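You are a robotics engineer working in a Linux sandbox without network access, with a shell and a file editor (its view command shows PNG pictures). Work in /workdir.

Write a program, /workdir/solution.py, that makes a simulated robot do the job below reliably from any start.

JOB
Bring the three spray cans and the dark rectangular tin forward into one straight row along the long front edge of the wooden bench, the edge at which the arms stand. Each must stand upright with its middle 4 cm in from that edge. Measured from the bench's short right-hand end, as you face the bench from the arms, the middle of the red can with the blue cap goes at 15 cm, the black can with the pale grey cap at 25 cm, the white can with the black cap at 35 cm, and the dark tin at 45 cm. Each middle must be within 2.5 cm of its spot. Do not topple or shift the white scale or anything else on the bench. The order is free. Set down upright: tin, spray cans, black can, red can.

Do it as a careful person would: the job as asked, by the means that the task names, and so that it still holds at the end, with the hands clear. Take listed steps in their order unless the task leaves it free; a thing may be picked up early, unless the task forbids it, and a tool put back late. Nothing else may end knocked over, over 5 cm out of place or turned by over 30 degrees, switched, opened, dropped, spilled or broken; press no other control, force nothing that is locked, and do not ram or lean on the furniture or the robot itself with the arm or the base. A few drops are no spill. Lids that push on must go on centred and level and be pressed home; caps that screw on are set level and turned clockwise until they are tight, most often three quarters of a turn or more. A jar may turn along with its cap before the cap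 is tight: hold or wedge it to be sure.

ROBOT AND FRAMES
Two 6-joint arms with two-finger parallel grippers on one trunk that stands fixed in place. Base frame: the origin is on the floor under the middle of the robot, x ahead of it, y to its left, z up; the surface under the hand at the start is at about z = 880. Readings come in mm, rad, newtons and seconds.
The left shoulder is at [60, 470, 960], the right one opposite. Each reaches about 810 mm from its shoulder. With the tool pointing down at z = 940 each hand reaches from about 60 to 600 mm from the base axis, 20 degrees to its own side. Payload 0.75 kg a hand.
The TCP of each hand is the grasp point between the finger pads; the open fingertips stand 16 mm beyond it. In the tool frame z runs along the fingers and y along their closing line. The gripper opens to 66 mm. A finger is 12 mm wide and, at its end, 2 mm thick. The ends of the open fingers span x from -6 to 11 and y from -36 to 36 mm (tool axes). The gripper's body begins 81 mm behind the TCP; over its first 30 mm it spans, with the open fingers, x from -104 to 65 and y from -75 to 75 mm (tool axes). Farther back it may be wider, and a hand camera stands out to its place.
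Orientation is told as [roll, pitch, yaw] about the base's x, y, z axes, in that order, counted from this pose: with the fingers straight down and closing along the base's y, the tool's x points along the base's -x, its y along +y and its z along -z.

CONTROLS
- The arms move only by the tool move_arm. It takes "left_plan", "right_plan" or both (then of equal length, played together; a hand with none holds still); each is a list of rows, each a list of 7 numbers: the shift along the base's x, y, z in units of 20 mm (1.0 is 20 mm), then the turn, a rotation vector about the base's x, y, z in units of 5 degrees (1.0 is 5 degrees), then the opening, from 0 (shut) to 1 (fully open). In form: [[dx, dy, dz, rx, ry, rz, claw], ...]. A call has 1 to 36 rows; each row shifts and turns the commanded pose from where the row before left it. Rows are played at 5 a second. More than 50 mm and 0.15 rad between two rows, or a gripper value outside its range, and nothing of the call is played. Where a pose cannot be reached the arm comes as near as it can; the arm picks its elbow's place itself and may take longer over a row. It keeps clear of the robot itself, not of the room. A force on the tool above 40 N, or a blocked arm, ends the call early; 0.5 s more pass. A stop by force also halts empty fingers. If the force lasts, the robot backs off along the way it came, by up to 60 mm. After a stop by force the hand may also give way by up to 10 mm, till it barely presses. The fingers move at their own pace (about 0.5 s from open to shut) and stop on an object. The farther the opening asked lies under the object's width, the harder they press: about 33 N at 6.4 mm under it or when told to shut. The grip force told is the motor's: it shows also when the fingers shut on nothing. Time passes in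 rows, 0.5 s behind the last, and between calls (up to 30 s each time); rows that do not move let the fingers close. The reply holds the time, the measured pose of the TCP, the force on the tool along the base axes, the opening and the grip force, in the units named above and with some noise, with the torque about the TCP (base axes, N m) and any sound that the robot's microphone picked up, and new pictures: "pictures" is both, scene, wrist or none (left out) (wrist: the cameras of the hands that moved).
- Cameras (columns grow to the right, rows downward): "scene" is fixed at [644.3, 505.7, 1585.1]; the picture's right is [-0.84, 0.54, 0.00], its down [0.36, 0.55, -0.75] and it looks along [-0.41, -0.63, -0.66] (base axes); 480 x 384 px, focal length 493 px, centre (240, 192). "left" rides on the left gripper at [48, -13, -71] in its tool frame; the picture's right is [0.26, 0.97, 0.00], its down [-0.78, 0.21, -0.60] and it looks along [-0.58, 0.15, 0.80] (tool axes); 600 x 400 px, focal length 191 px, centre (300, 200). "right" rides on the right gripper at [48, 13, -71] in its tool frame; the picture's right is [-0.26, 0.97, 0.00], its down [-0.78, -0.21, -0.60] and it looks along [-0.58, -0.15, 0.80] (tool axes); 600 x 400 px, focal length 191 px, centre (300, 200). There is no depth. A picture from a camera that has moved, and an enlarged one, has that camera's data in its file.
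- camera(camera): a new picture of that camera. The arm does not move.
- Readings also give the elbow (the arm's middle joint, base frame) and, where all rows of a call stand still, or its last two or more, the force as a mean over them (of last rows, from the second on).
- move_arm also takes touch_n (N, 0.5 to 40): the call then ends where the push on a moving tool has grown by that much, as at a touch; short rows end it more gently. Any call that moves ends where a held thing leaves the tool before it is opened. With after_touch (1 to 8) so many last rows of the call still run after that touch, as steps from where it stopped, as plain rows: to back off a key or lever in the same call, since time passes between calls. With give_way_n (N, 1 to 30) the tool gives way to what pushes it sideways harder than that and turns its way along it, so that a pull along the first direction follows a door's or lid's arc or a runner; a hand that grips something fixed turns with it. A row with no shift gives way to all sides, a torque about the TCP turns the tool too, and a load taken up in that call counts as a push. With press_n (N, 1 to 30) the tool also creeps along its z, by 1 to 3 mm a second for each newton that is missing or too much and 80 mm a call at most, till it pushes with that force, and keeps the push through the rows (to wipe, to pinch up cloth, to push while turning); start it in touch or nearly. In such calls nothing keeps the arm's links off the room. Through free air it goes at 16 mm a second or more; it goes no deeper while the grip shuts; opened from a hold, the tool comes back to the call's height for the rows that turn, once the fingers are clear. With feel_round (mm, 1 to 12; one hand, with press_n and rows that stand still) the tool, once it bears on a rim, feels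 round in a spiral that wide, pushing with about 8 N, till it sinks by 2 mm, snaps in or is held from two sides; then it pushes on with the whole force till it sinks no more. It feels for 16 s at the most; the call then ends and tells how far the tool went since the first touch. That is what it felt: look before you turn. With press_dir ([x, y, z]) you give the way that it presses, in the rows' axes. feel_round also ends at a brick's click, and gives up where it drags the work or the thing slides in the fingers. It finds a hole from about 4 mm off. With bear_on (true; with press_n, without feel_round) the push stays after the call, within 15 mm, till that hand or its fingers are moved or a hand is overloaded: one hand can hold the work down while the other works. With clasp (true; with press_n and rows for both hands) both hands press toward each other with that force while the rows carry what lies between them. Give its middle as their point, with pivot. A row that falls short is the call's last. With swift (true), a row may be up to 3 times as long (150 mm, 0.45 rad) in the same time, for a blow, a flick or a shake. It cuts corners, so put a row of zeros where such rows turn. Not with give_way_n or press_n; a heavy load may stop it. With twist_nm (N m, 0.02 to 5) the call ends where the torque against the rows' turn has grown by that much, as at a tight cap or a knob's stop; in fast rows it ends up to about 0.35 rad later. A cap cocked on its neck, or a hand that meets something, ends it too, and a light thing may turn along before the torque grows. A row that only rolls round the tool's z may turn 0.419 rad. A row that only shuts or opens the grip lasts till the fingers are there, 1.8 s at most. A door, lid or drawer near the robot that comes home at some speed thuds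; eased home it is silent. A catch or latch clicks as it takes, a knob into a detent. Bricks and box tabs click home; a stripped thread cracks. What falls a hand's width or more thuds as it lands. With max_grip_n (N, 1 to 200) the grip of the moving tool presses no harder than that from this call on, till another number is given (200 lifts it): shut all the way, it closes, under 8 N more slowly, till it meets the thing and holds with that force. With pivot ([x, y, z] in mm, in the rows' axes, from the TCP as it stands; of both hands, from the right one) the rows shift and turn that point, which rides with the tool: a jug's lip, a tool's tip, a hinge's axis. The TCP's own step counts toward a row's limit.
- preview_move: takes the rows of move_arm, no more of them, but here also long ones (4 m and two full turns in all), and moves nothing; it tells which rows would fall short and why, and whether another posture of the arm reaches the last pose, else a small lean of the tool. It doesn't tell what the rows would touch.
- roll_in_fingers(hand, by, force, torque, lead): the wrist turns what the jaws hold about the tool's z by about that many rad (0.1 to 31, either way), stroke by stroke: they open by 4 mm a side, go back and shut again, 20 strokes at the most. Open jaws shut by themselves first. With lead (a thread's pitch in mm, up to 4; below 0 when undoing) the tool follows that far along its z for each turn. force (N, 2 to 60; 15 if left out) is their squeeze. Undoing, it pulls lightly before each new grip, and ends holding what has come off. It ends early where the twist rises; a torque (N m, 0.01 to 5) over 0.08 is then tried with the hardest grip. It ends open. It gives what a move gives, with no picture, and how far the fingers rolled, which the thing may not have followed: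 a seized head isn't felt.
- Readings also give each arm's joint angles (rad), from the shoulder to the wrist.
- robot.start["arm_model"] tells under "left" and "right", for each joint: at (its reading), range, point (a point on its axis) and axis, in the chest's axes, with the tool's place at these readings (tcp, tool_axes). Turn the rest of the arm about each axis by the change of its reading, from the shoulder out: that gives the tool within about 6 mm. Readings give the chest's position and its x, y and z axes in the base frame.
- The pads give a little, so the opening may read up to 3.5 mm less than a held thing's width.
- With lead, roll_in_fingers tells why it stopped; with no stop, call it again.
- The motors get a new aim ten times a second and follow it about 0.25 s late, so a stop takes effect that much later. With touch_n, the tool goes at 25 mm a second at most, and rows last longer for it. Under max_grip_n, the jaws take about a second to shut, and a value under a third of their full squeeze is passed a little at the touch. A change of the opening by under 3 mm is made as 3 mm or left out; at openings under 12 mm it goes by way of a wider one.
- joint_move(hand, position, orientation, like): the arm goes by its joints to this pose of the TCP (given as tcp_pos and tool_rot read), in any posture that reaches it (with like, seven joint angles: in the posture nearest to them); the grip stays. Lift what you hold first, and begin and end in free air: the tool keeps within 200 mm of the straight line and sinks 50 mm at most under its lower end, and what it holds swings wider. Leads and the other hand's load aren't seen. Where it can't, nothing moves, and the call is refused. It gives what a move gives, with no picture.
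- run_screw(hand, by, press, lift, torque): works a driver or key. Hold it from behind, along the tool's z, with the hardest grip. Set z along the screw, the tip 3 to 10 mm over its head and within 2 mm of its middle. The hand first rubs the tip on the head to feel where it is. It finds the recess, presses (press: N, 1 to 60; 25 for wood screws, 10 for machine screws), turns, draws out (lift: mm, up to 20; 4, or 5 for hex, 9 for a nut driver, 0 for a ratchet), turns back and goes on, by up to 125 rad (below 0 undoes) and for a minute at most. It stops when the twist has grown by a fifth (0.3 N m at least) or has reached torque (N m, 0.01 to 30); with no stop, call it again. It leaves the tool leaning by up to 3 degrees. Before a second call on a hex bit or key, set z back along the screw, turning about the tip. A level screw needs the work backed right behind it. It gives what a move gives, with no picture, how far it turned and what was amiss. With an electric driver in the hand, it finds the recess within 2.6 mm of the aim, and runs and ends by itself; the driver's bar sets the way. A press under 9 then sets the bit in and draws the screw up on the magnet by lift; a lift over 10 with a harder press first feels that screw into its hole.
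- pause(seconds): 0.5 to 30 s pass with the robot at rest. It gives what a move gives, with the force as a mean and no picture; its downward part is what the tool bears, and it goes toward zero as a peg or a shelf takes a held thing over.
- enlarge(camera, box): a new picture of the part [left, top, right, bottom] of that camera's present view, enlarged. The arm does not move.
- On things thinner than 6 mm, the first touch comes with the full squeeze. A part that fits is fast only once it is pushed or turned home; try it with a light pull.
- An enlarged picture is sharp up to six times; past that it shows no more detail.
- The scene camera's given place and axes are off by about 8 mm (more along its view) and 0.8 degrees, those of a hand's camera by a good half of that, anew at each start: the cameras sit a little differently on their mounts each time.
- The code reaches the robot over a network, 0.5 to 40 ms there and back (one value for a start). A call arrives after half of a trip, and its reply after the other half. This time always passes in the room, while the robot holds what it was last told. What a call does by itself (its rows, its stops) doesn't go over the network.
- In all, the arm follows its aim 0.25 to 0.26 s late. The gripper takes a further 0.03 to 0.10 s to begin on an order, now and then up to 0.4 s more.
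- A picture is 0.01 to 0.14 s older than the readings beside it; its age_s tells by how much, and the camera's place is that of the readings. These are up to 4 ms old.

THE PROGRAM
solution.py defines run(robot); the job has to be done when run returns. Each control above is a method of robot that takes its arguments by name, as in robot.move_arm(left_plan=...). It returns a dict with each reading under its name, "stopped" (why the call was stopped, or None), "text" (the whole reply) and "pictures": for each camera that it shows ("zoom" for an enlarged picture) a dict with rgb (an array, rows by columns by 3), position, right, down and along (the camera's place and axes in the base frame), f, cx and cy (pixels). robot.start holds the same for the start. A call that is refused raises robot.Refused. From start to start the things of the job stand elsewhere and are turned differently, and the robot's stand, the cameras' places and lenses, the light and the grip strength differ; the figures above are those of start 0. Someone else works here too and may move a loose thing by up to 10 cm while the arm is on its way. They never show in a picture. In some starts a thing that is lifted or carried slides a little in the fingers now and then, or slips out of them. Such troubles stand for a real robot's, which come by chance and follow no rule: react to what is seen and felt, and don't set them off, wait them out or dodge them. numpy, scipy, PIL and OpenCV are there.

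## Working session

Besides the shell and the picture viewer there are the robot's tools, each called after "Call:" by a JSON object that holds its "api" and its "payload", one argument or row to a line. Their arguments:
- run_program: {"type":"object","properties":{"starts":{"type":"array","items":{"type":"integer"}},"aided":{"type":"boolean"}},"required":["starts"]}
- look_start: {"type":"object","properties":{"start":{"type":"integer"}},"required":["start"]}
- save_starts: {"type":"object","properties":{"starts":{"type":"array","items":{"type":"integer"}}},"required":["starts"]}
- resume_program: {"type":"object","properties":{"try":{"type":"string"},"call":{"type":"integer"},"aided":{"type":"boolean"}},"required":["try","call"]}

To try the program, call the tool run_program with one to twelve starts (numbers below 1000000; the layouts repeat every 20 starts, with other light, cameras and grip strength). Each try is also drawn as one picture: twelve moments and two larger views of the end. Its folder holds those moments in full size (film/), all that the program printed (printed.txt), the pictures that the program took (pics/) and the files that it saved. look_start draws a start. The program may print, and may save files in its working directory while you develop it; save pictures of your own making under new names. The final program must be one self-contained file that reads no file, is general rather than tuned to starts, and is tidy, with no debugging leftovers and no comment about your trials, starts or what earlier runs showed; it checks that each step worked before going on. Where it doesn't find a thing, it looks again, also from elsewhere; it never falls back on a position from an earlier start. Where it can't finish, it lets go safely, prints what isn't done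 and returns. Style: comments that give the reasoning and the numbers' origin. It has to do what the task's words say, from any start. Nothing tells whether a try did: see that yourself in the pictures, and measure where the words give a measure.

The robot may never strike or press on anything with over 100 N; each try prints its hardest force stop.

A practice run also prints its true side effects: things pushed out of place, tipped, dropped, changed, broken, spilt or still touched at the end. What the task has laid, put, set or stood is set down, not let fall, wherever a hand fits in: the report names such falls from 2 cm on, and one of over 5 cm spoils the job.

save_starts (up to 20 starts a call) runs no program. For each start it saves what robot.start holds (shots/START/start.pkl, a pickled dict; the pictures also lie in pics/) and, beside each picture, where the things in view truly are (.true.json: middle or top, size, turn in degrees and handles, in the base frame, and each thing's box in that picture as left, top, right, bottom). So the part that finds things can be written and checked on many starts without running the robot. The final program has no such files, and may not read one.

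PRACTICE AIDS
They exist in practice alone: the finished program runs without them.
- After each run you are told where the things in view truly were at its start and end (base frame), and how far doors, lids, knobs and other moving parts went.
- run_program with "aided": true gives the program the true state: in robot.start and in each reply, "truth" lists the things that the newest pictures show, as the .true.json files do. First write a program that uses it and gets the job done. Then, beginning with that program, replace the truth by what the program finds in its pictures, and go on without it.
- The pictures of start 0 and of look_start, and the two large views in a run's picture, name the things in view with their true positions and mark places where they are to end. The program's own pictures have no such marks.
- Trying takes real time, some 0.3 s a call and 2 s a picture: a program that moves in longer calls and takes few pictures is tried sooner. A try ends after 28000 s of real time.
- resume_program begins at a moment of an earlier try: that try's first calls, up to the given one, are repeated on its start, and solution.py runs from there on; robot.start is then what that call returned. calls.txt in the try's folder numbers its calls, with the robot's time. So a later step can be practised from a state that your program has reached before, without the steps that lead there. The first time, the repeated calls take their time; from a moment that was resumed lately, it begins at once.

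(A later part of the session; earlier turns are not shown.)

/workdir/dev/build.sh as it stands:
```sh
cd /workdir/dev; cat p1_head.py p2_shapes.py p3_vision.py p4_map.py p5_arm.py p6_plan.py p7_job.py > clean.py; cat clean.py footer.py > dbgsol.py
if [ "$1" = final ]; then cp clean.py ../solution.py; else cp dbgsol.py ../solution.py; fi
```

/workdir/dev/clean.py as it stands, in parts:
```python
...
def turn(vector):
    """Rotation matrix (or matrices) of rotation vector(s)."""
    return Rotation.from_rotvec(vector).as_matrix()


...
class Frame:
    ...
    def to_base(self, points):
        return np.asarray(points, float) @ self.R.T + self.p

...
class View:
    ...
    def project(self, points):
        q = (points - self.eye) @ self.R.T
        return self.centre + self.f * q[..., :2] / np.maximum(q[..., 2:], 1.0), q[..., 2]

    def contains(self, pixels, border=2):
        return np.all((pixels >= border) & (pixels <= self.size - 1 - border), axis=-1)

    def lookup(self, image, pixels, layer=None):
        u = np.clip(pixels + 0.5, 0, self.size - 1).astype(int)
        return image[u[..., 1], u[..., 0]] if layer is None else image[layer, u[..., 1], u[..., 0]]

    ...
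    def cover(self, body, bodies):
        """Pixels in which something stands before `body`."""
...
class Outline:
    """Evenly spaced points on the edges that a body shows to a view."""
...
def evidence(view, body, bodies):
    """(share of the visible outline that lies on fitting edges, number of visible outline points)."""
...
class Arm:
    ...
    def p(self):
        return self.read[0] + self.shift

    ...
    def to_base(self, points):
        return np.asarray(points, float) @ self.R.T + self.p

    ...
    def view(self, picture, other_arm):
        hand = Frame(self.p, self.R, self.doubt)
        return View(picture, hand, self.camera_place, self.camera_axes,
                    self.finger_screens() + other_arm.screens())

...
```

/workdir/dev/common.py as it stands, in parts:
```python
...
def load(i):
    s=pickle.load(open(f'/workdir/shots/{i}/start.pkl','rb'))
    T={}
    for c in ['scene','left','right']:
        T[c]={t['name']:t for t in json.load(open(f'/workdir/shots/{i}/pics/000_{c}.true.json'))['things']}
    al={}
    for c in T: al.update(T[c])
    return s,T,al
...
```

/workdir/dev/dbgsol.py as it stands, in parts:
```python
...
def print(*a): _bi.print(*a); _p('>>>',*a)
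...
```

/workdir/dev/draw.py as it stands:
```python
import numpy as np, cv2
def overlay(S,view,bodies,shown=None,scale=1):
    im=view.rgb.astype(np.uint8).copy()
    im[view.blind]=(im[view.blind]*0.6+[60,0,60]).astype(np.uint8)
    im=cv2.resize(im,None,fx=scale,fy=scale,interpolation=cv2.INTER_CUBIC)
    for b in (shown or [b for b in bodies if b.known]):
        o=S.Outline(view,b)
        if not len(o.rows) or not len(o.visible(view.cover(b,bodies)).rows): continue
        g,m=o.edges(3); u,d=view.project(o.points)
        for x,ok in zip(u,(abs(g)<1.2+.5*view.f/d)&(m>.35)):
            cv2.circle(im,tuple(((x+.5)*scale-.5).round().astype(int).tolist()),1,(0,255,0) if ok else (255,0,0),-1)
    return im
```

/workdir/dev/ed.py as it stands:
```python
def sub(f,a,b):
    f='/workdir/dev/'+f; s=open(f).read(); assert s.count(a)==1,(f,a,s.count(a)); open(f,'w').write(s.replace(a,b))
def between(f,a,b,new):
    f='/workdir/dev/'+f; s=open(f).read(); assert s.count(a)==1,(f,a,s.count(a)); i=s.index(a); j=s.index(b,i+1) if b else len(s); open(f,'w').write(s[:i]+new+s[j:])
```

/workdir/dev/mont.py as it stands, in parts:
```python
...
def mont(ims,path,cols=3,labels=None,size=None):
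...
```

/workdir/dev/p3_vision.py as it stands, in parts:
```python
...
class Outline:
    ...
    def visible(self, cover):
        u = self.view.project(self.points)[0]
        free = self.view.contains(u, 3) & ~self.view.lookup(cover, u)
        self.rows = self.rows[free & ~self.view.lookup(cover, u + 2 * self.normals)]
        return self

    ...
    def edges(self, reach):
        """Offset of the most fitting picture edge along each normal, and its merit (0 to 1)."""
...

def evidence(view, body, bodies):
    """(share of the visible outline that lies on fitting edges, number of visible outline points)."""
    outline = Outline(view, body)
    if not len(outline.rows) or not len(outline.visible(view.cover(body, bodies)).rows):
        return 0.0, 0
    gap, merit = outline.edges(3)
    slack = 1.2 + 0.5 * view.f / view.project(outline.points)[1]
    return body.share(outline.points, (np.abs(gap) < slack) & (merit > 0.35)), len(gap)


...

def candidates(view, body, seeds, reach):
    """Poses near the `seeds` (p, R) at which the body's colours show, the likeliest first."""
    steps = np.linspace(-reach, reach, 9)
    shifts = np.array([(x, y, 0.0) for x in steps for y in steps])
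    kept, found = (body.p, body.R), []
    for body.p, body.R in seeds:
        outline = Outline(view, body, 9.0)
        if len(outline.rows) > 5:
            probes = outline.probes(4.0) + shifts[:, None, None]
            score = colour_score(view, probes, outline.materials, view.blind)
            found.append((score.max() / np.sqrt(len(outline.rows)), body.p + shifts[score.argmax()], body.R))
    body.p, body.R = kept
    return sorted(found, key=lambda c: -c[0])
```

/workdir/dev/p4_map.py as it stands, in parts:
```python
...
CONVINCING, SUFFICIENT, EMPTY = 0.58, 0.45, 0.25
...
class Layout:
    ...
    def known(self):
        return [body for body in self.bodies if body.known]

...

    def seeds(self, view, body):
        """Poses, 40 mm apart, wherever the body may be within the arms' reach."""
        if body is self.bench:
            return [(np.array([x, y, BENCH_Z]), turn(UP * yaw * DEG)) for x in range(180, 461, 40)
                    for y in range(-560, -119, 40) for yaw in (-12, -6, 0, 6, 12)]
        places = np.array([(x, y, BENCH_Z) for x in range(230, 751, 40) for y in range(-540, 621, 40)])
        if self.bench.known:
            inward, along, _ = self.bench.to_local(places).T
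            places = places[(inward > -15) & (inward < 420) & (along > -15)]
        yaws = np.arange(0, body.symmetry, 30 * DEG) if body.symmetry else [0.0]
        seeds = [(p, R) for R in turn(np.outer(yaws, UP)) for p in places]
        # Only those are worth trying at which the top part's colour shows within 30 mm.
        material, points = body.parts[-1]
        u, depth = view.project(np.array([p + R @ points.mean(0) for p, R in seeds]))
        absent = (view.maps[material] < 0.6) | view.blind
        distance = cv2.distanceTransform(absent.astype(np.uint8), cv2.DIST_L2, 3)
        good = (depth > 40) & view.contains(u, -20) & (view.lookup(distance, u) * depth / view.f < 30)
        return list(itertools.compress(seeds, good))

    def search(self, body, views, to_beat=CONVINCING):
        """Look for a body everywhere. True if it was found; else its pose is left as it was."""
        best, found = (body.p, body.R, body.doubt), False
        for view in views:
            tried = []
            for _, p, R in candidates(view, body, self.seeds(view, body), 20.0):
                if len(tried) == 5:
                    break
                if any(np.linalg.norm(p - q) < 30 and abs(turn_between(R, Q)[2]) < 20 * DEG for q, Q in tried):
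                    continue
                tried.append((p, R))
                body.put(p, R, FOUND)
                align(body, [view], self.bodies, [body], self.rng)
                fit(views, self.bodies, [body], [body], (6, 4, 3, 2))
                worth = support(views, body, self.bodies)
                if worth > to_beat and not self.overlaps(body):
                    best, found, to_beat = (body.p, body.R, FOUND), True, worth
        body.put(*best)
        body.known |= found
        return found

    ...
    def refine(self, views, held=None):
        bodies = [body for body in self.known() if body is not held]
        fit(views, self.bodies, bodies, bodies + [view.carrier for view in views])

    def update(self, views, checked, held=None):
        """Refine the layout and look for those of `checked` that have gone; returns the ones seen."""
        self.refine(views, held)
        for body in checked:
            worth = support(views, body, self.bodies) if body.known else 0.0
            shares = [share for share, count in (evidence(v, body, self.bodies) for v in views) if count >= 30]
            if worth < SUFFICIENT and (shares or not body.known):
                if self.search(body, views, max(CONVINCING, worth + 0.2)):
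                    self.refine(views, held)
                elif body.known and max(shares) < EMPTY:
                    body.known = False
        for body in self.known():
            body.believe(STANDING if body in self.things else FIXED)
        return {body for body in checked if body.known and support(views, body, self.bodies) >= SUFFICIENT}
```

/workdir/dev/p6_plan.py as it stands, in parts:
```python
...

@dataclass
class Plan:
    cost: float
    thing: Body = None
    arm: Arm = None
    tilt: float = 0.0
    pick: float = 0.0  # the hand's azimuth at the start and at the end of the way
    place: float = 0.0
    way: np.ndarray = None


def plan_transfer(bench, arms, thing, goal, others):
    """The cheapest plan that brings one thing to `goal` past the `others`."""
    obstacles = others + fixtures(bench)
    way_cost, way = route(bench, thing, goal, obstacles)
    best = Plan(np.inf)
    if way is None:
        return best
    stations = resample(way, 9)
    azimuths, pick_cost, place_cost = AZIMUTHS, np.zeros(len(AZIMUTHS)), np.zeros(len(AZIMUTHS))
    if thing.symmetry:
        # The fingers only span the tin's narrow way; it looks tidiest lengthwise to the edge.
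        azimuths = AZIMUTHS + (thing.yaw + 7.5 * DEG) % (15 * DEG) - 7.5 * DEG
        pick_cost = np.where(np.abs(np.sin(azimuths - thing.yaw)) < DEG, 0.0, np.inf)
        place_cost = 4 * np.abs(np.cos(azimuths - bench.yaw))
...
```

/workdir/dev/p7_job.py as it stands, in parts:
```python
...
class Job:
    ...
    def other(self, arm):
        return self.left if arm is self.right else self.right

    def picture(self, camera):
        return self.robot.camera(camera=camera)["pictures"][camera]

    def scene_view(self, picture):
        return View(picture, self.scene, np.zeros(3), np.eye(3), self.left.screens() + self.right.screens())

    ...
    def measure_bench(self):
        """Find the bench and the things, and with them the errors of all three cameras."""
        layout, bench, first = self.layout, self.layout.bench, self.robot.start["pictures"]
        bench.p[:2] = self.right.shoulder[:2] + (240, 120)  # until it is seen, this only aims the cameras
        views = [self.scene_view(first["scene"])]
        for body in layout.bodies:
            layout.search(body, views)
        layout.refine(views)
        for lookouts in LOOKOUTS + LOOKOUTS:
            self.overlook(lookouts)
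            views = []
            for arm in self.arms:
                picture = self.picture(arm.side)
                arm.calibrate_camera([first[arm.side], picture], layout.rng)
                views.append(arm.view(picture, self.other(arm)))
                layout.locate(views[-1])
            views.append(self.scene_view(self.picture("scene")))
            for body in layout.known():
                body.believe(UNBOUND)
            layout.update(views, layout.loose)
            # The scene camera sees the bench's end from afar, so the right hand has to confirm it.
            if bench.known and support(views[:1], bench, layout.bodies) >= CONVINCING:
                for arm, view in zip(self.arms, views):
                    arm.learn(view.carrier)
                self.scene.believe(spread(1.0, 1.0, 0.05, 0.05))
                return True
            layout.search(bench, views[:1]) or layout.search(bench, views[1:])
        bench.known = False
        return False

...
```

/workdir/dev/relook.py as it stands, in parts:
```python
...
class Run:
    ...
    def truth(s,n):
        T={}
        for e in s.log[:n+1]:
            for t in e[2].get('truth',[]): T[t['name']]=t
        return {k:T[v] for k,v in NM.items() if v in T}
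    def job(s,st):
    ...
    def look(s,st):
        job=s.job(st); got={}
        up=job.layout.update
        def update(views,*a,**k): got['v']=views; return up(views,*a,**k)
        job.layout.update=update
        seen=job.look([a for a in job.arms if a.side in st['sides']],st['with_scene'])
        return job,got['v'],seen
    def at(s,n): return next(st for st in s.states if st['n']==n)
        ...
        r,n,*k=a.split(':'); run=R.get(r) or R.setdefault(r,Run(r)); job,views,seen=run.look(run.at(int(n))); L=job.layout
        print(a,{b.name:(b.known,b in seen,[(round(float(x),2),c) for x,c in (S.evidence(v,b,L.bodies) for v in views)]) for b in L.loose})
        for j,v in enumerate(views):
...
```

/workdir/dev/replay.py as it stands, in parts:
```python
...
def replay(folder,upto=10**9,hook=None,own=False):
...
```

View /workdir/pics/replay.png

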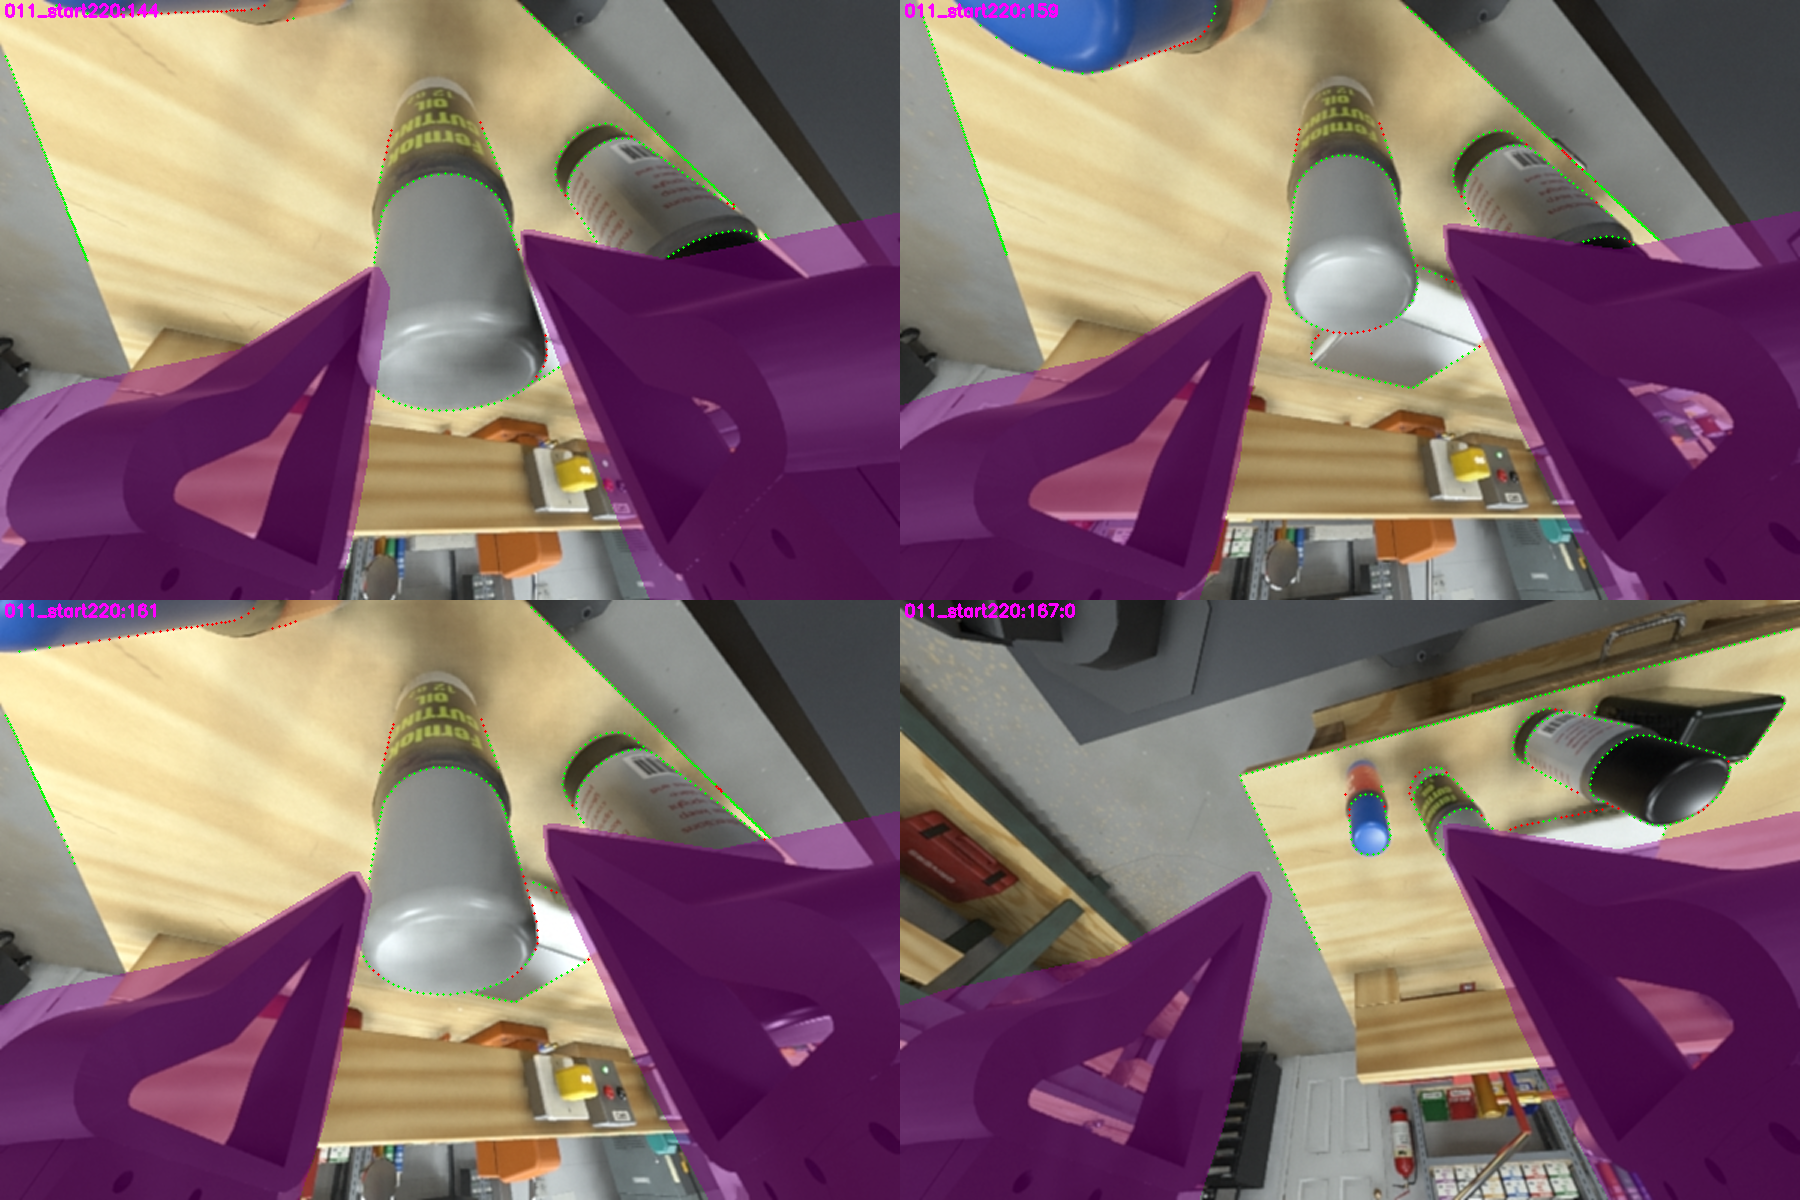

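```bash
cd /workdir/dev; cat > t_evid.py <<'E'
from relook import *
import os
from multiprocessing import Pool
def one(name):
    run=Run(name); out=[]
    for st in run.states:
        a=dict(st,**st['after']); job=run.job(a); L=job.layout; T=run.truth(st['n'])
        views=[arm.view(job.picture(arm.side),job.other(arm)) for arm in job.arms if arm.side in st['sides']]
        if st['with_scene']: views.append(job.scene_view(job.picture('scene')))
        for b in L.things:
            for v in views:
                o=S.Outline(v,b); total=len(o.rows)
                if not total: continue
                sh,c=S.evidence(v,b,L.bodies)
                if not c: continue
                top=v.project(b.to_base(S.UP*b.size[2]))[0]; mid=v.project(b.middle)[0]; cov=v.cover(b,L.bodies)
                f=lambda u: bool(v.contains(u,3) and not v.lookup(cov,u))
                out.append((name,st['n'],b.name,int(v.size[0]),b is job.held,sh,c,total,f(top),f(mid)))
    return out
if __name__=='__main__':
    names=[os.path.basename(os.path.dirname(f)) for f in sorted(glob.glob('/workdir/runs/*/states.pkl'))]
    with Pool(2) as p: R=sum(p.map(one,names),[])
    pickle.dump(R,open('/tmp/evid.pkl','wb')); print(len(R))
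E
export OMP_NUM_THREADS=1 OPENBLAS_NUM_THREADS=1; time python3 t_evid.py; python3 - <<'E'
import pickle,numpy as np
R=pickle.load(open('/tmp/evid.pkl','rb'))
R=[r for r in R if not r[4]]
for nm,f in [('c>=30',lambda r:r[6]>=30),('c>=30 frac.5',lambda r:r[6]>=30 and r[6]>=.5*r[7]),('c>=25 frac.5',lambda r:r[6]>=25 and r[6]>=.5*r[7]),('c>=30 frac.4',lambda r:r[6]>=30 and r[6]>=.4*r[7]),('c>=30 top',lambda r:r[6]>=30 and r[8]),('c>=20 top',lambda r:r[6]>=20 and r[8]),('c>=30 mid',lambda r:r[6]>=30 and r[9]),('c>=30 top|mid',lambda r:r[6]>=30 and (r[9] or r[8]))]:
    s=sorted([r for r in R if f(r)],key=lambda r:r[5])
    print(nm,len(s),[(r[0][-6:],r[1],r[2][:3],r[3],round(float(r[5]),2),r[6],r[7]) for r in s if '220' not in r[0] or r[1]<165][:6])
E
```

```text
6981
c>=30 4445 [('art220', 147, 'red', 600, 0.05, 37, 119), ('art220', 161, 'red', 600, 0.08, 36, 122), ('art220', 144, 'red', 600, 0.18, 33, 111), ('start6', 144, 'red', 600, 0.35, 43, 165), ('art199', 59, 'bla', 600, 0.37, 38, 268), ('start8', 139, 'red', 600, 0.37, 46, 118)]
c>=30 frac.5 3682 [('start8', 16, 'whi', 600, 0.46, 121, 234), ('tart17', 31, 'bla', 600, 0.47, 30, 55), ('tart14', 135, 'bla', 600, 0.57, 128, 217), ('tart13', 14, 'whi', 600, 0.58, 121, 227), ('start8', 18, 'whi', 600, 0.58, 125, 238), ('art147', 142, 'bla', 600, 0.59, 116, 175)]
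c>=25 frac.5 3854 [('start8', 16, 'whi', 600, 0.46, 121, 234), ('tart17', 31, 'bla', 600, 0.47, 30, 55), ('tart14', 135, 'bla', 600, 0.57, 128, 217), ('tart13', 14, 'whi', 600, 0.58, 121, 227), ('start8', 18, 'whi', 600, 0.58, 125, 238), ('art147', 142, 'bla', 600, 0.59, 116, 175)]
c>=30 frac.4 3928 [('start8', 16, 'whi', 600, 0.46, 121, 234), ('tart17', 31, 'bla', 600, 0.47, 30, 55), ('tart16', 172, 'red', 600, 0.48, 81, 190), ('tart14', 64, 'tin', 600, 0.5, 40, 94), ('tart16', 169, 'red', 600, 0.52, 65, 149), ('tart14', 135, 'bla', 600, 0.57, 128, 217)]
c>=30 top 3315 [('tart17', 31, 'bla', 600, 0.47, 30, 55), ('tart14', 64, 'tin', 600, 0.5, 40, 94), ('art263', 117, 'bla', 600, 0.61, 170, 202), ('start6', 128, 'bla', 600, 0.61, 180, 191), ('tart15', 48, 'tin', 600, 0.62, 47, 107), ('tart18', 162, 'bla', 600, 0.63, 75, 117)]
c>=20 top 3799 [('start9', 147, 'tin', 600, 0.44, 27, 72), ('tart17', 31, 'bla', 600, 0.47, 30, 55), ('tart43', 72, 'bla', 600, 0.48, 21, 58), ('tart14', 64, 'tin', 600, 0.5, 40, 94), ('start8', 64, 'bla', 600, 0.57, 21, 61), ('art263', 117, 'bla', 600, 0.61, 170, 202)]
c>=30 mid 3865 [('start8', 16, 'whi', 600, 0.46, 121, 234), ('tart17', 31, 'bla', 600, 0.47, 30, 55), ('start1', 147, 'red', 600, 0.48, 69, 199), ('tart16', 172, 'red', 600, 0.48, 81, 190), ('art105', 131, 'bla', 600, 0.48, 62, 242), ('tart18', 153, 'red', 600, 0.49, 70, 198)]
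c>=30 top|mid 4000 [('start8', 16, 'whi', 600, 0.46, 121, 234), ('tart17', 31, 'bla', 600, 0.47, 30, 55), ('start1', 147, 'red', 600, 0.48, 69, 199), ('tart16', 172, 'red', 600, 0.48, 81, 190), ('art105', 131, 'bla', 600, 0.48, 62, 242), ('tart18', 153, 'red', 600, 0.49, 70, 198)]
real	0m44.966s
user	1m17.177s
sys	0m2.662s
```

```bash
cd /workdir/dev; cat > /tmp/e.py <<'E'
import sys; sys.path.insert(0,'/workdir/dev')
from ed import *
f='p3_vision.py'
between(f,'def evidence(view, body, bodies):','def candidates(','''@dataclass
class Evidence:
    share: float = 0.0  # of the visible outline, what lies on fitting edges
    count: int = 0  # visible points of the outline
    plain: bool = False  # more than a sliver shows; a glossy side alone may mirror the wood


def evidence(view, body, bodies):
    outline = Outline(view, body)
    whole = len(outline.rows)
    if not whole or not len(outline.visible(view.cover(body, bodies)).rows):
        return Evidence()
    gap, merit = outline.edges(3)
    slack = 1.2 + 0.5 * view.f / view.project(outline.points)[1]
    share = body.share(outline.points, (np.abs(gap) < slack) & (merit > 0.35))
    return Evidence(share, len(gap), len(gap) >= max(25, 0.4 * whole))


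def support(views, body, bodies):
    """How well the best view bears out a body's pose, 0 to 1; a short outline may fit by chance."""
    return max(e.share * e.count / (e.count + 12.0) for e in (evidence(v, body, bodies) for v in views))


''')
f='p4_map.py'
between(f,'''            shares = [share for share''','''        for body in self.known():
            body.believe''','''            shown = [evidence(view, body, self.bodies) for view in views]
            if worth < SUFFICIENT and (not body.known or any(e.count >= 25 for e in shown)):
                if self.search(body, views, max(CONVINCING, worth + 0.2)):
                    self.refine(views, held)
                elif max((e.share for e in shown if e.plain), default=1.0) < EMPTY:
                    body.known = False
''')
sub('relook.py','[(round(float(x),2),c) for x,c in (S.evidence(v,b,L.bodies) for v in views)]','[(round(float(e.share),2),e.count,e.plain) for e in (S.evidence(v,b,L.bodies) for v in views)]')
sub('t_evid.py','sh,c=S.evidence(v,b,L.bodies)','e=S.evidence(v,b,L.bodies); sh,c=e.share,e.count')
E
python3 /tmp/e.py; sh build.sh; cat > t_moved.py <<'E'
# pretend that a thing was believed elsewhere: does the look notice?
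from relook import *
import os,collections
from multiprocessing import Pool
def one(a):
    name,seed,N=a; run=Run(name); out=[]; rng=np.random.default_rng(seed)
    for _ in range(N):
        st0=run.states[rng.integers(len(run.states))]
        if not all(b['known'] for b in st0['bodies'].values()) or not st0['sides']: continue
        st=copy.deepcopy(st0); arm=next(a for a in st['arms'] if a['side']==st['sides'][0])
        names=[n for n in S.SPOTS if n!=st['held']]
        tcp=arm['read'][0]+arm['shift']; names.sort(key=lambda n:np.linalg.norm((st['bodies'][n]['p']-tcp)[:2]))
        k=0 if rng.random()<.65 else rng.integers(len(names)); nm=names[k]; b=st['bodies'][nm]
        for _ in range(50):
            d=rng.uniform(10,100) if rng.random()<.6 else rng.uniform(8,30); a=rng.uniform(0,6.28); sh=d*np.array([np.cos(a),np.sin(a),0]); q=b['p']+sh; loc=q-st['bodies']['bench']['p']
            if loc[0]>25 and loc[1]>25 and all(np.linalg.norm(q-o['p'])>58 for n,o in st['bodies'].items() if n in S.SPOTS and n!=nm) and np.abs(q-st['bodies']['scale']['p']).max()>125: break
        b['p']=q; b['p0']=q.copy(); b['R']=b['R0']=S.turn(S.UP*rng.uniform(-.5,.5))@b['R']
        job,views,seen=run.look(st); L=job.layout; t=next(x for x in L.things if x.name==nm); A=st0['after']
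        err=np.linalg.norm(t.p-A['bodies'][nm]['p'])
        herr=max(np.linalg.norm(x.shift-y['shift']) for x,y in zip(job.arms,A['arms']))
        oerr=max((np.linalg.norm(x.p-A['bodies'][x.name]['p']) if x.known else 999,x.name) for x in L.loose if x is not t)
        res='lost' if not t.known else 'found' if err<5 else 'WRONGSEEN' if t in seen else 'unnoticed'
        out.append((res,name,st['n'],nm,len(views),bool(st['held']),k,round(float(np.linalg.norm((st0['bodies'][nm]['p']-tcp)[:2]))),round(d),round(err),round(herr),round(oerr[0]),oerr[1],sh.round(1).tolist(),round(t.yaw,3)))
    return out
if __name__=='__main__':
    names=[os.path.basename(os.path.dirname(f)) for f in sorted(glob.glob('/workdir/runs/*/states.pkl')) if '011_start220' not in f]
    with Pool(2) as p: R=sum(p.map(one,[(n,i,int(sys.argv[1])) for i,n in enumerate(names)]),[])
    pickle.dump(R,open('/tmp/moved.pkl','wb'))
    for key,f in [('target, scene',lambda r:r[4]>1 and not r[5] and r[6]==0),('target, hand only',lambda r:r[4]==1 and not r[5] and r[6]==0),('other, scene',lambda r:r[4]>1 and (r[5] or r[6])),('other, hand only',lambda r:r[4]==1 and (r[5] or r[6]))]:
        print(key,dict(collections.Counter(r[0] for r in R if f(r))))
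    for r in R:
        if r[0]=='WRONGSEEN' or r[10]>4 or r[11]>6: print(*r[:13])
E
export OMP_NUM_THREADS=1 OPENBLAS_NUM_THREADS=1; time python3 t_moved.py 25
```

```text
target, scene {'found': 66, 'WRONGSEEN': 4}
target, hand only {'found': 104, 'unnoticed': 16, 'lost': 12, 'WRONGSEEN': 8}
other, scene {'unnoticed': 30, 'found': 123, 'WRONGSEEN': 14, 'lost': 7}
other, hand only {'unnoticed': 115, 'found': 59, 'WRONGSEEN': 39, 'lost': 15}
unnoticed 009_start1 90 white can 1 False 0 3 16 13 5 2 black can
WRONGSEEN 009_start3 32 white can 1 True 0 143 11 9 2 1 black can
WRONGSEEN 009_start3 67 white can 1 True 0 238 68 9 3 3 tin
unnoticed 009_start3 32 white can 1 True 0 143 16 15 6 4 red can
unnoticed 009_start3 50 tin 1 False 0 5 86 86 10 0 scale
WRONGSEEN 009_start3 108 white can 2 False 0 49 22 7 2 1 tin
WRONGSEEN 009_start4 104 red can 2 True 0 87 19 6 7 5 black can
WRONGSEEN 009_start4 101 red can 1 False 1 86 16 10 10 2 black can
WRONGSEEN 009_start4 28 white can 2 True 0 417 25 21 2 2 tin
unnoticed 009_start4 92 black can 1 False 0 32 18 13 9 1 red can
WRONGSEEN 009_start4 43 white can 1 True 0 236 9 6 3 3 tin
found 009_start6 39 white can 2 True 0 207 70 1 9 15 tin
WRONGSEEN 009_start8 24 black can 1 True 0 90 9 6 1 1 red can
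unnoticed 009_start8 29 white can 1 True 0 139 16 12 10 9 red can
WRONGSEEN 009_start8 99 tin 1 True 0 126 20 17 6 7 white can
WRONGSEEN 009_start9 139 black can 1 True 0 178 49 47 6 4 white can
lost 009_start9 16 tin 1 False 0 5 39 38 6 1 white can
WRONGSEEN 009_start9 124 white can 2 False 0 51 18 7 2 1 black can
WRONGSEEN 009_start9 18 white can 1 False 1 364 16 10 2 2 tin
WRONGSEEN 009_start9 51 white can 1 True 0 337 27 25 3 2 tin
WRONGSEEN 009_start9 194 white can 1 True 0 101 23 19 6 15 black can
lost 009_start9 170 black can 1 False 0 2 64 65 12 0 red can
WRONGSEEN 009_start9 92 white can 1 True 0 222 13 12 0 1 black can
unnoticed 010_start10 69 tin 2 True 0 158 26 27 7 6 white can
unnoticed 010_start10 93 black can 1 False 0 3 26 19 11 0 scale
unnoticed 010_start10 161 black can 2 True 0 195 18 15 5 3 red can
unnoticed 010_start10 33 black can 1 True 1 410 22 22 12 12 tin
WRONGSEEN 010_start10 163 black can 1 True 0 158 12 8 8 8 red can
WRONGSEEN 010_start10 33 white can 1 True 0 304 20 18 12 12 tin
lost 010_start10 149 red can 1 False 0 4 26 25 12 2 black can
found 010_start12 47 tin 1 False 0 20 13 5 5 0 white can
WRONGSEEN 010_start12 27 black can 2 True 0 106 23 9 1 1 red can
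WRONGSEEN 010_start12 90 white can 1 False 0 3 13 6 5 4 black can
WRONGSEEN 010_start13 78 white can 1 True 0 271 83 6 0 0 tin
WRONGSEEN 010_start13 68 white can 1 True 0 380 16 15 1 1 red can
found 010_start14 72 tin 2 True 0 90 25 0 8 5 white can
WRONGSEEN 010_start14 135 tin 2 True 2 341 11 11 0 0 red can
WRONGSEEN 010_start14 140 tin 2 True 2 288 15 14 1 0 red can
WRONGSEEN 010_start14 110 white can 1 True 0 105 25 11 8 29 tin
WRONGSEEN 010_start14 40 red can 2 False 3 453 26 23 1 0 tin
WRONGSEEN 010_start14 102 white can 1 True 0 164 15 15 0 0 red can
found 010_start14 72 tin 2 True 0 90 38 1 6 4 white can
lost 010_start15 139 black can 1 True 0 122 19 19 1 999 white can
WRONGSEEN 010_start16 93 white can 1 True 0 217 38 11 0 0 red can
WRONGSEEN 010_start17 9 tin 2 False 0 37 21 6 3 0 black can
unnoticed 010_start17 127 red can 1 False 0 3 24 22 5 1 black can
WRONGSEEN 010_start17 28 white can 1 True 0 382 28 14 0 0 tin
WRONGSEEN 010_start17 146 white can 1 True 1 198 11 8 1 1 red can
WRONGSEEN 010_start17 26 white can 2 True 0 398 22 15 1 2 tin
WRONGSEEN 010_start18 55 tin 1 False 0 5 9 10 3 0 scale
WRONGSEEN 010_start18 24 black can 1 True 0 104 15 14 1 1 red can
WRONGSEEN 010_start18 142 tin 1 True 2 278 18 18 1 1 white can
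WRONGSEEN 010_start18 130 black can 1 False 0 4 18 10 10 0 scale
WRONGSEEN 011_start105 16 tin 1 False 0 4 13 7 2 1 white can
WRONGSEEN 011_start105 23 white can 2 True 0 297 23 16 3 2 tin
WRONGSEEN 011_start105 38 red can 1 True 2 391 23 18 2 6 white can
WRONGSEEN 011_start105 42 black can 2 False 2 346 18 6 0 0 red can
unnoticed 011_start105 55 white can 1 False 0 4 19 14 5 2 black can
WRONGSEEN 011_start105 25 white can 1 True 0 305 12 8 3 2 tin
WRONGSEEN 011_start147 66 black can 2 True 0 121 16 17 1 1 white can
WRONGSEEN 011_start147 127 white can 1 False 2 333 10 7 0 1 black can
WRONGSEEN 011_start147 39 black can 1 True 1 315 23 21 1 3 red can
lost 011_start147 26 white can 1 True 0 292 87 87 3 999 black can
WRONGSEEN 011_start147 39 black can 1 True 1 315 12 11 0 1 red can
unnoticed 011_start147 26 white can 1 True 0 292 89 90 2 999 black can
unnoticed 011_start147 26 white can 1 True 0 292 35 33 8 7 tin
WRONGSEEN 011_start174 60 black can 1 True 0 168 26 20 9 10 white can
WRONGSEEN 011_start174 87 black can 1 False 0 4 19 13 12 0 scale
lost 011_start174 85 black can 1 False 0 3 44 44 6 0 scale
WRONGSEEN 011_start174 9 tin 2 False 0 40 88 85 1 0 red can
found 011_start174 131 black can 2 True 0 169 43 0 10 13 red can
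WRONGSEEN 011_start199 25 white can 1 True 0 340 19 17 2 2 tin
WRONGSEEN 011_start199 148 red can 1 False 0 21 58 6 6 2 black can
WRONGSEEN 011_start21 65 white can 2 True 0 292 25 23 1 0 tin
WRONGSEEN 011_start21 106 tin 2 True 2 177 21 20 1 1 white can
WRONGSEEN 011_start21 53 red can 1 False 2 459 18 17 0 0 white can
WRONGSEEN 011_start21 133 black can 1 False 0 2 19 8 9 0 scale
WRONGSEEN 011_start21 136 red can 2 True 0 201 9 7 0 0 white can
WRONGSEEN 011_start21 55 tin 1 False 0 5 17 8 0 0 black can
WRONGSEEN 011_start242 48 white can 1 True 0 242 8 7 1 1 tin
WRONGSEEN 011_start242 74 black can 1 True 0 158 13 11 5 7 white can
unnoticed 011_start242 64 white can 1 False 0 8 16 8 5 2 black can
WRONGSEEN 011_start242 85 tin 1 True 0 88 9 6 3 3 white can
WRONGSEEN 011_start263 86 tin 1 False 3 234 21 22 0 0 white can
WRONGSEEN 011_start263 67 white can 1 True 0 240 12 7 2 2 tin
unnoticed 011_start43 135 black can 1 False 0 4 69 69 11 0 scale
unnoticed 011_start43 72 white can 1 True 0 295 60 62 8 9 tin
WRONGSEEN 011_start68 33 white can 1 True 0 271 72 5 0 999 red can
WRONGSEEN 011_start68 98 black can 2 True 0 60 19 20 2 2 red can
WRONGSEEN 011_start91 41 red can 1 True 2 383 14 13 1 1 tin
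WRONGSEEN 011_start91 38 red can 1 True 2 388 35 35 2 2 tin
unnoticed 011_start91 33 black can 1 True 1 394 21 21 11 12 tin
WRONGSEEN 011_start91 64 black can 1 True 0 148 59 6 2 1 white can
real	3m24.975s
user	6m28.470s
sys	0m3.890s
```

```bash
cd /workdir/dev; cat > t_m1.py <<'E'
from relook import *
from draw import overlay; from mont import mont
R=pickle.load(open('/tmp/moved.pkl','rb')); ims=[];lab=[]
for a in sys.argv[1:]:
    name,n,d=a.split(':'); r=next(r for r in R if r[1]==name and r[2]==int(n) and r[8]==int(d))
    run=Run(name); st=copy.deepcopy(run.at(int(n))); b=st['bodies'][r[3]]; b['p']=b['p']+r[13]; b['p0']=b['p'].copy()
    if r[0]!='found': b['R']=b['R0']=S.turn(S.UP*r[14])
    job,views,seen=run.look(st); L=job.layout; t=next(x for x in L.things if x.name==r[3])
    print(a,r[3],r[13],t.p-st['after']['bodies'][r[3]]['p'],t in seen,[S.evidence(v,t,L.bodies) for v in views])
    for v in views: ims.append(overlay(S,v,L.bodies,L.bodies,1.2)); lab.append(a)
mont(ims,'/workdir/pics/replay.png',2,lab)
E
python3 t_m1.py 011_start174:9:88 009_start9:139:49 011_start21:65:25 011_start91:38:35
```

```text
011_start174:9:88 tin [-84.2, 24.2, 0.0] [-8.16945939e+01  2.46145510e+01  9.69385960e-03] True [Evidence(share=np.float64(0.6363636363636364), count=33, plain=True), Evidence(share=np.float64(0.0), count=30, plain=True)]
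009_start9:139:49 black can [48.5, -8.1, 0.0] [ 4.61421669e+01 -1.03158635e+01 -1.20578935e-02] True [Evidence(share=np.float64(0.6724137931034483), count=58, plain=False)]
011_start21:65:25 white can [10.2, -22.9, 0.0] [  7.62066425 -22.04923425   0.0292197 ] True [Evidence(share=np.float64(0.8125), count=32, plain=True), Evidence(share=np.float64(0.09523809523809523), count=42, plain=True)]
011_start91:38:35 red can [6.7, -34.8, 0.0] [ 8.39799009e+00 -3.43335822e+01 -6.06811698e-03] True [Evidence(share=np.float64(0.8666666666666667), count=15, plain=False)]
```

View /workdir/pics/replay.png

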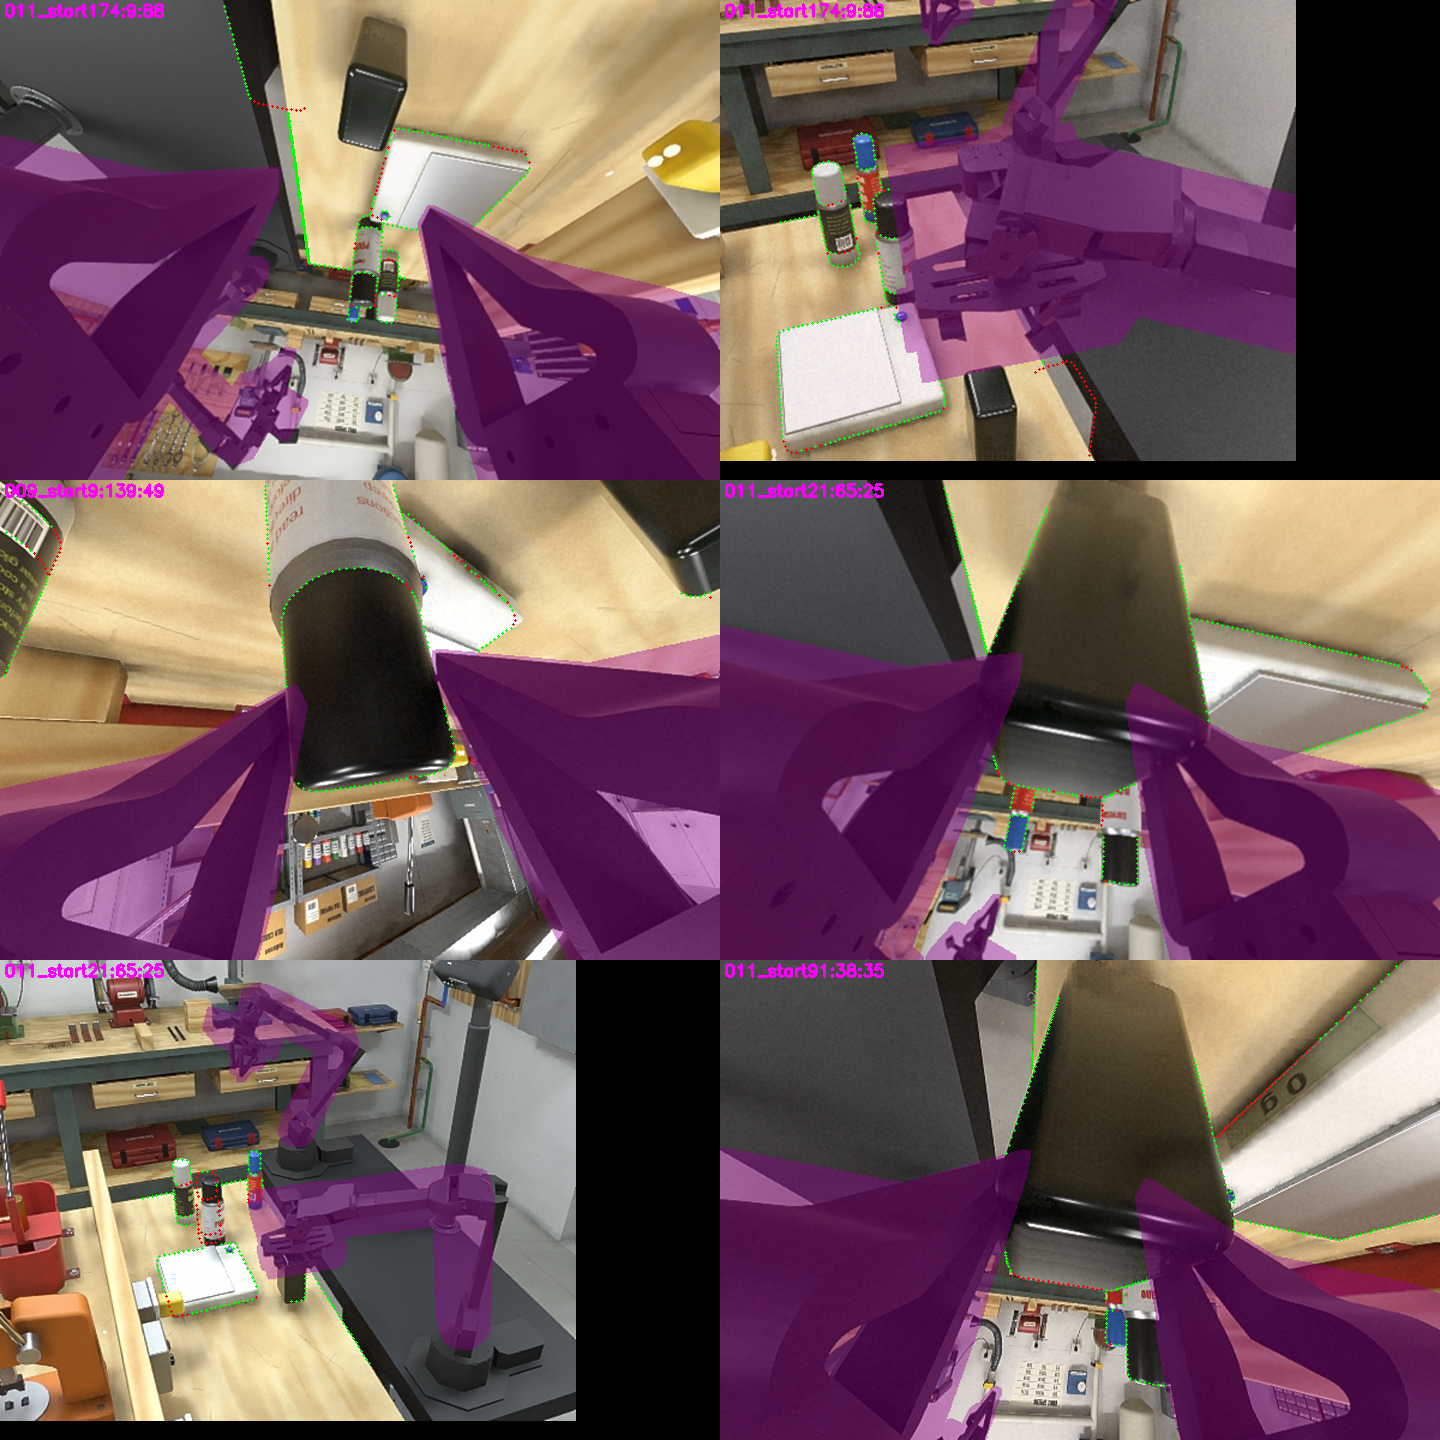

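```bash
cd /workdir/dev; sed -i 's/for b in L.things:/for b in L.loose:/' t_evid.py; export OMP_NUM_THREADS=1 OPENBLAS_NUM_THREADS=1; python3 t_evid.py; python3 - <<'E'
import pickle,numpy as np
R=pickle.load(open('/tmp/evid.pkl','rb'))
R=[r for r in R if r[6]>=max(25,.4*r[7])]
for nm,f in [('held hand',lambda r:r[4] and r[3]==600),('held scene',lambda r:r[4] and r[3]!=600),('scale hand',lambda r:r[2]=='scale' and r[3]==600),('scale scene',lambda r:r[2]=='scale' and r[3]!=600),('things scene',lambda r:r[2]!='scale' and r[3]!=600 and not r[4]),('things hand',lambda r:r[2]!='scale' and r[3]==600 and not r[4])]:
    s=sorted([r for r in R if f(r)],key=lambda r:r[5])
    print(nm,len(s),[(r[0][-6:],r[1],r[2][:3],round(float(r[5]),2),r[6],r[7]) for r in s][:6])
E
```

```text
9103
held hand 685 [('art105', 142, 'red', 0.36, 152, 175), ('art105', 136, 'red', 0.36, 152, 175), ('tart14', 110, 'bla', 0.36, 137, 181), ('art105', 139, 'red', 0.37, 152, 175), ('art105', 134, 'red', 0.41, 152, 175), ('tart68', 149, 'bla', 0.43, 99, 117)]
held scene 206 [('tart43', 143, 'bla', 0.22, 36, 61), ('start9', 147, 'whi', 0.24, 33, 65), ('art242', 43, 'tin', 0.27, 26, 37), ('art174', 126, 'red', 0.35, 34, 49), ('tart17', 65, 'whi', 0.38, 39, 55), ('tart16', 129, 'whi', 0.42, 33, 51)]
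scale hand 697 [('art220', 167, 'sca', 0.28, 53, 79), ('tart12', 99, 'sca', 0.3, 67, 142), ('start8', 120, 'sca', 0.3, 82, 197), ('start8', 129, 'sca', 0.34, 86, 196), ('tart43', 131, 'sca', 0.35, 81, 200), ('art105', 90, 'sca', 0.36, 101, 223)]
scale scene 620 [('art126', 19, 'sca', 0.41, 63, 66), ('art126', 36, 'sca', 0.41, 63, 66), ('art126', 51, 'sca', 0.41, 63, 66), ('art126', 58, 'sca', 0.43, 63, 66), ('art126', 62, 'sca', 0.43, 63, 66), ('art126', 41, 'sca', 0.44, 63, 66)]
things scene 1777 [('tart13', 164, 'bla', 0.64, 28, 49), ('tart13', 145, 'whi', 0.67, 33, 56), ('art199', 183, 'bla', 0.67, 60, 60), ('tart43', 37, 'tin', 0.68, 25, 34), ('art199', 142, 'bla', 0.68, 60, 60), ('art199', 175, 'bla', 0.68, 60, 60)]
things hand 2342 [('art220', 167, 'red', 0.36, 70, 115), ('start8', 16, 'whi', 0.46, 121, 234), ('tart17', 31, 'bla', 0.47, 30, 55), ('tart16', 172, 'red', 0.48, 81, 190), ('tart14', 64, 'tin', 0.5, 40, 94), ('tart16', 169, 'red', 0.52, 65, 149)]
```

```bash
cd /workdir/dev; cat > /tmp/e.py <<'E'
import sys; sys.path.insert(0,'/workdir/dev')
from ed import *
f='p3_vision.py'
between(f,'def support(views, body, bodies):','def candidates(','''def support(views, body, bodies, wary=False):
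    """How well the best view bears out a body's pose, 0 to 1; a short outline counts for less.

    One view may fit by chance, or miss a shift along its sight. If `wary`, any plain view can deny it.
    """
    shown = [evidence(view, body, bodies) for view in views]
    best = max(e.share * e.count / (e.count + 12.0) for e in shown)
    return min([best] + [e.share + 0.1 for e in shown if wary and e.plain])


''')
f='p4_map.py'
sub(f,'''    def seeds(self, view, body):''','''    def support(self, body, views):
        """Wary only of the cans and the tin: parts of the wide bench and scale are often hidden."""
        return support(views, body, self.bodies, wary=body in self.things)

    def seeds(self, view, body):''')
sub(f,'''                worth = support(views, body, self.bodies)
''','''                worth = self.support(body, views)
''')
sub(f,'worth = support(views, body, self.bodies) if body.known else 0.0','worth = self.support(body, views) if body.known else 0.0')
sub(f,'''elif max((e.share for e in shown if e.plain), default=1.0) < EMPTY:''','''elif any(e.plain and e.share < EMPTY for e in shown):''')
sub(f,'body.known and support(views, body, self.bodies) >= SUFFICIENT','body.known and self.support(body, views) >= SUFFICIENT')
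sub('p7_job.py','support(views[:1], bench, layout.bodies)','layout.support(bench, views[:1])')
E
python3 /tmp/e.py; sh build.sh; export OMP_NUM_THREADS=1 OPENBLAS_NUM_THREADS=1; time python3 t_moved.py 25 | awk 'NR<=4 || ($1=="WRONGSEEN" && ($(NF-4)>8 || $(NF-3)>8))' | cut -c1-100 | grep -v "can 1 True\|tin 1 True"
```

```text
target, scene {'found': 68, 'WRONGSEEN': 2}
target, hand only {'found': 104, 'unnoticed': 16, 'lost': 12, 'WRONGSEEN': 8}
other, scene {'unnoticed': 28, 'found': 124, 'WRONGSEEN': 9, 'lost': 13}
other, hand only {'unnoticed': 115, 'found': 59, 'WRONGSEEN': 39, 'lost': 15}
WRONGSEEN 009_start3 108 white can 2 False 0 49 22 7 2 1 tin
WRONGSEEN 009_start4 101 red can 1 False 1 86 16 10 10 2 black can
WRONGSEEN 009_start9 18 white can 1 False 1 364 16 10 2 2 tin
WRONGSEEN 010_start12 27 black can 2 True 0 106 23 9 1 1 red can
WRONGSEEN 010_start14 135 tin 2 True 2 341 11 11 0 0 red can
WRONGSEEN 010_start14 140 tin 2 True 2 288 15 14 1 0 red can
WRONGSEEN 010_start18 55 tin 1 False 0 5 9 10 3 0 scale
WRONGSEEN 010_start18 130 black can 1 False 0 4 18 10 10 0 scale
WRONGSEEN 011_start147 66 black can 2 True 0 121 16 17 1 1 white can
WRONGSEEN 011_start174 87 black can 1 False 0 4 19 13 12 0 scale
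WRONGSEEN 011_start21 106 tin 2 True 2 177 21 20 1 1 white can
WRONGSEEN 011_start21 53 red can 1 False 2 459 18 17 0 0 white can
WRONGSEEN 011_start21 133 black can 1 False 0 2 19 8 9 0 scale
WRONGSEEN 011_start263 86 tin 1 False 3 234 21 22 0 0 white can
WRONGSEEN 011_start68 98 black can 2 True 0 60 19 20 2 2 red can
real	3m6.601s
user	5m51.906s
sys	0m2.965s
```

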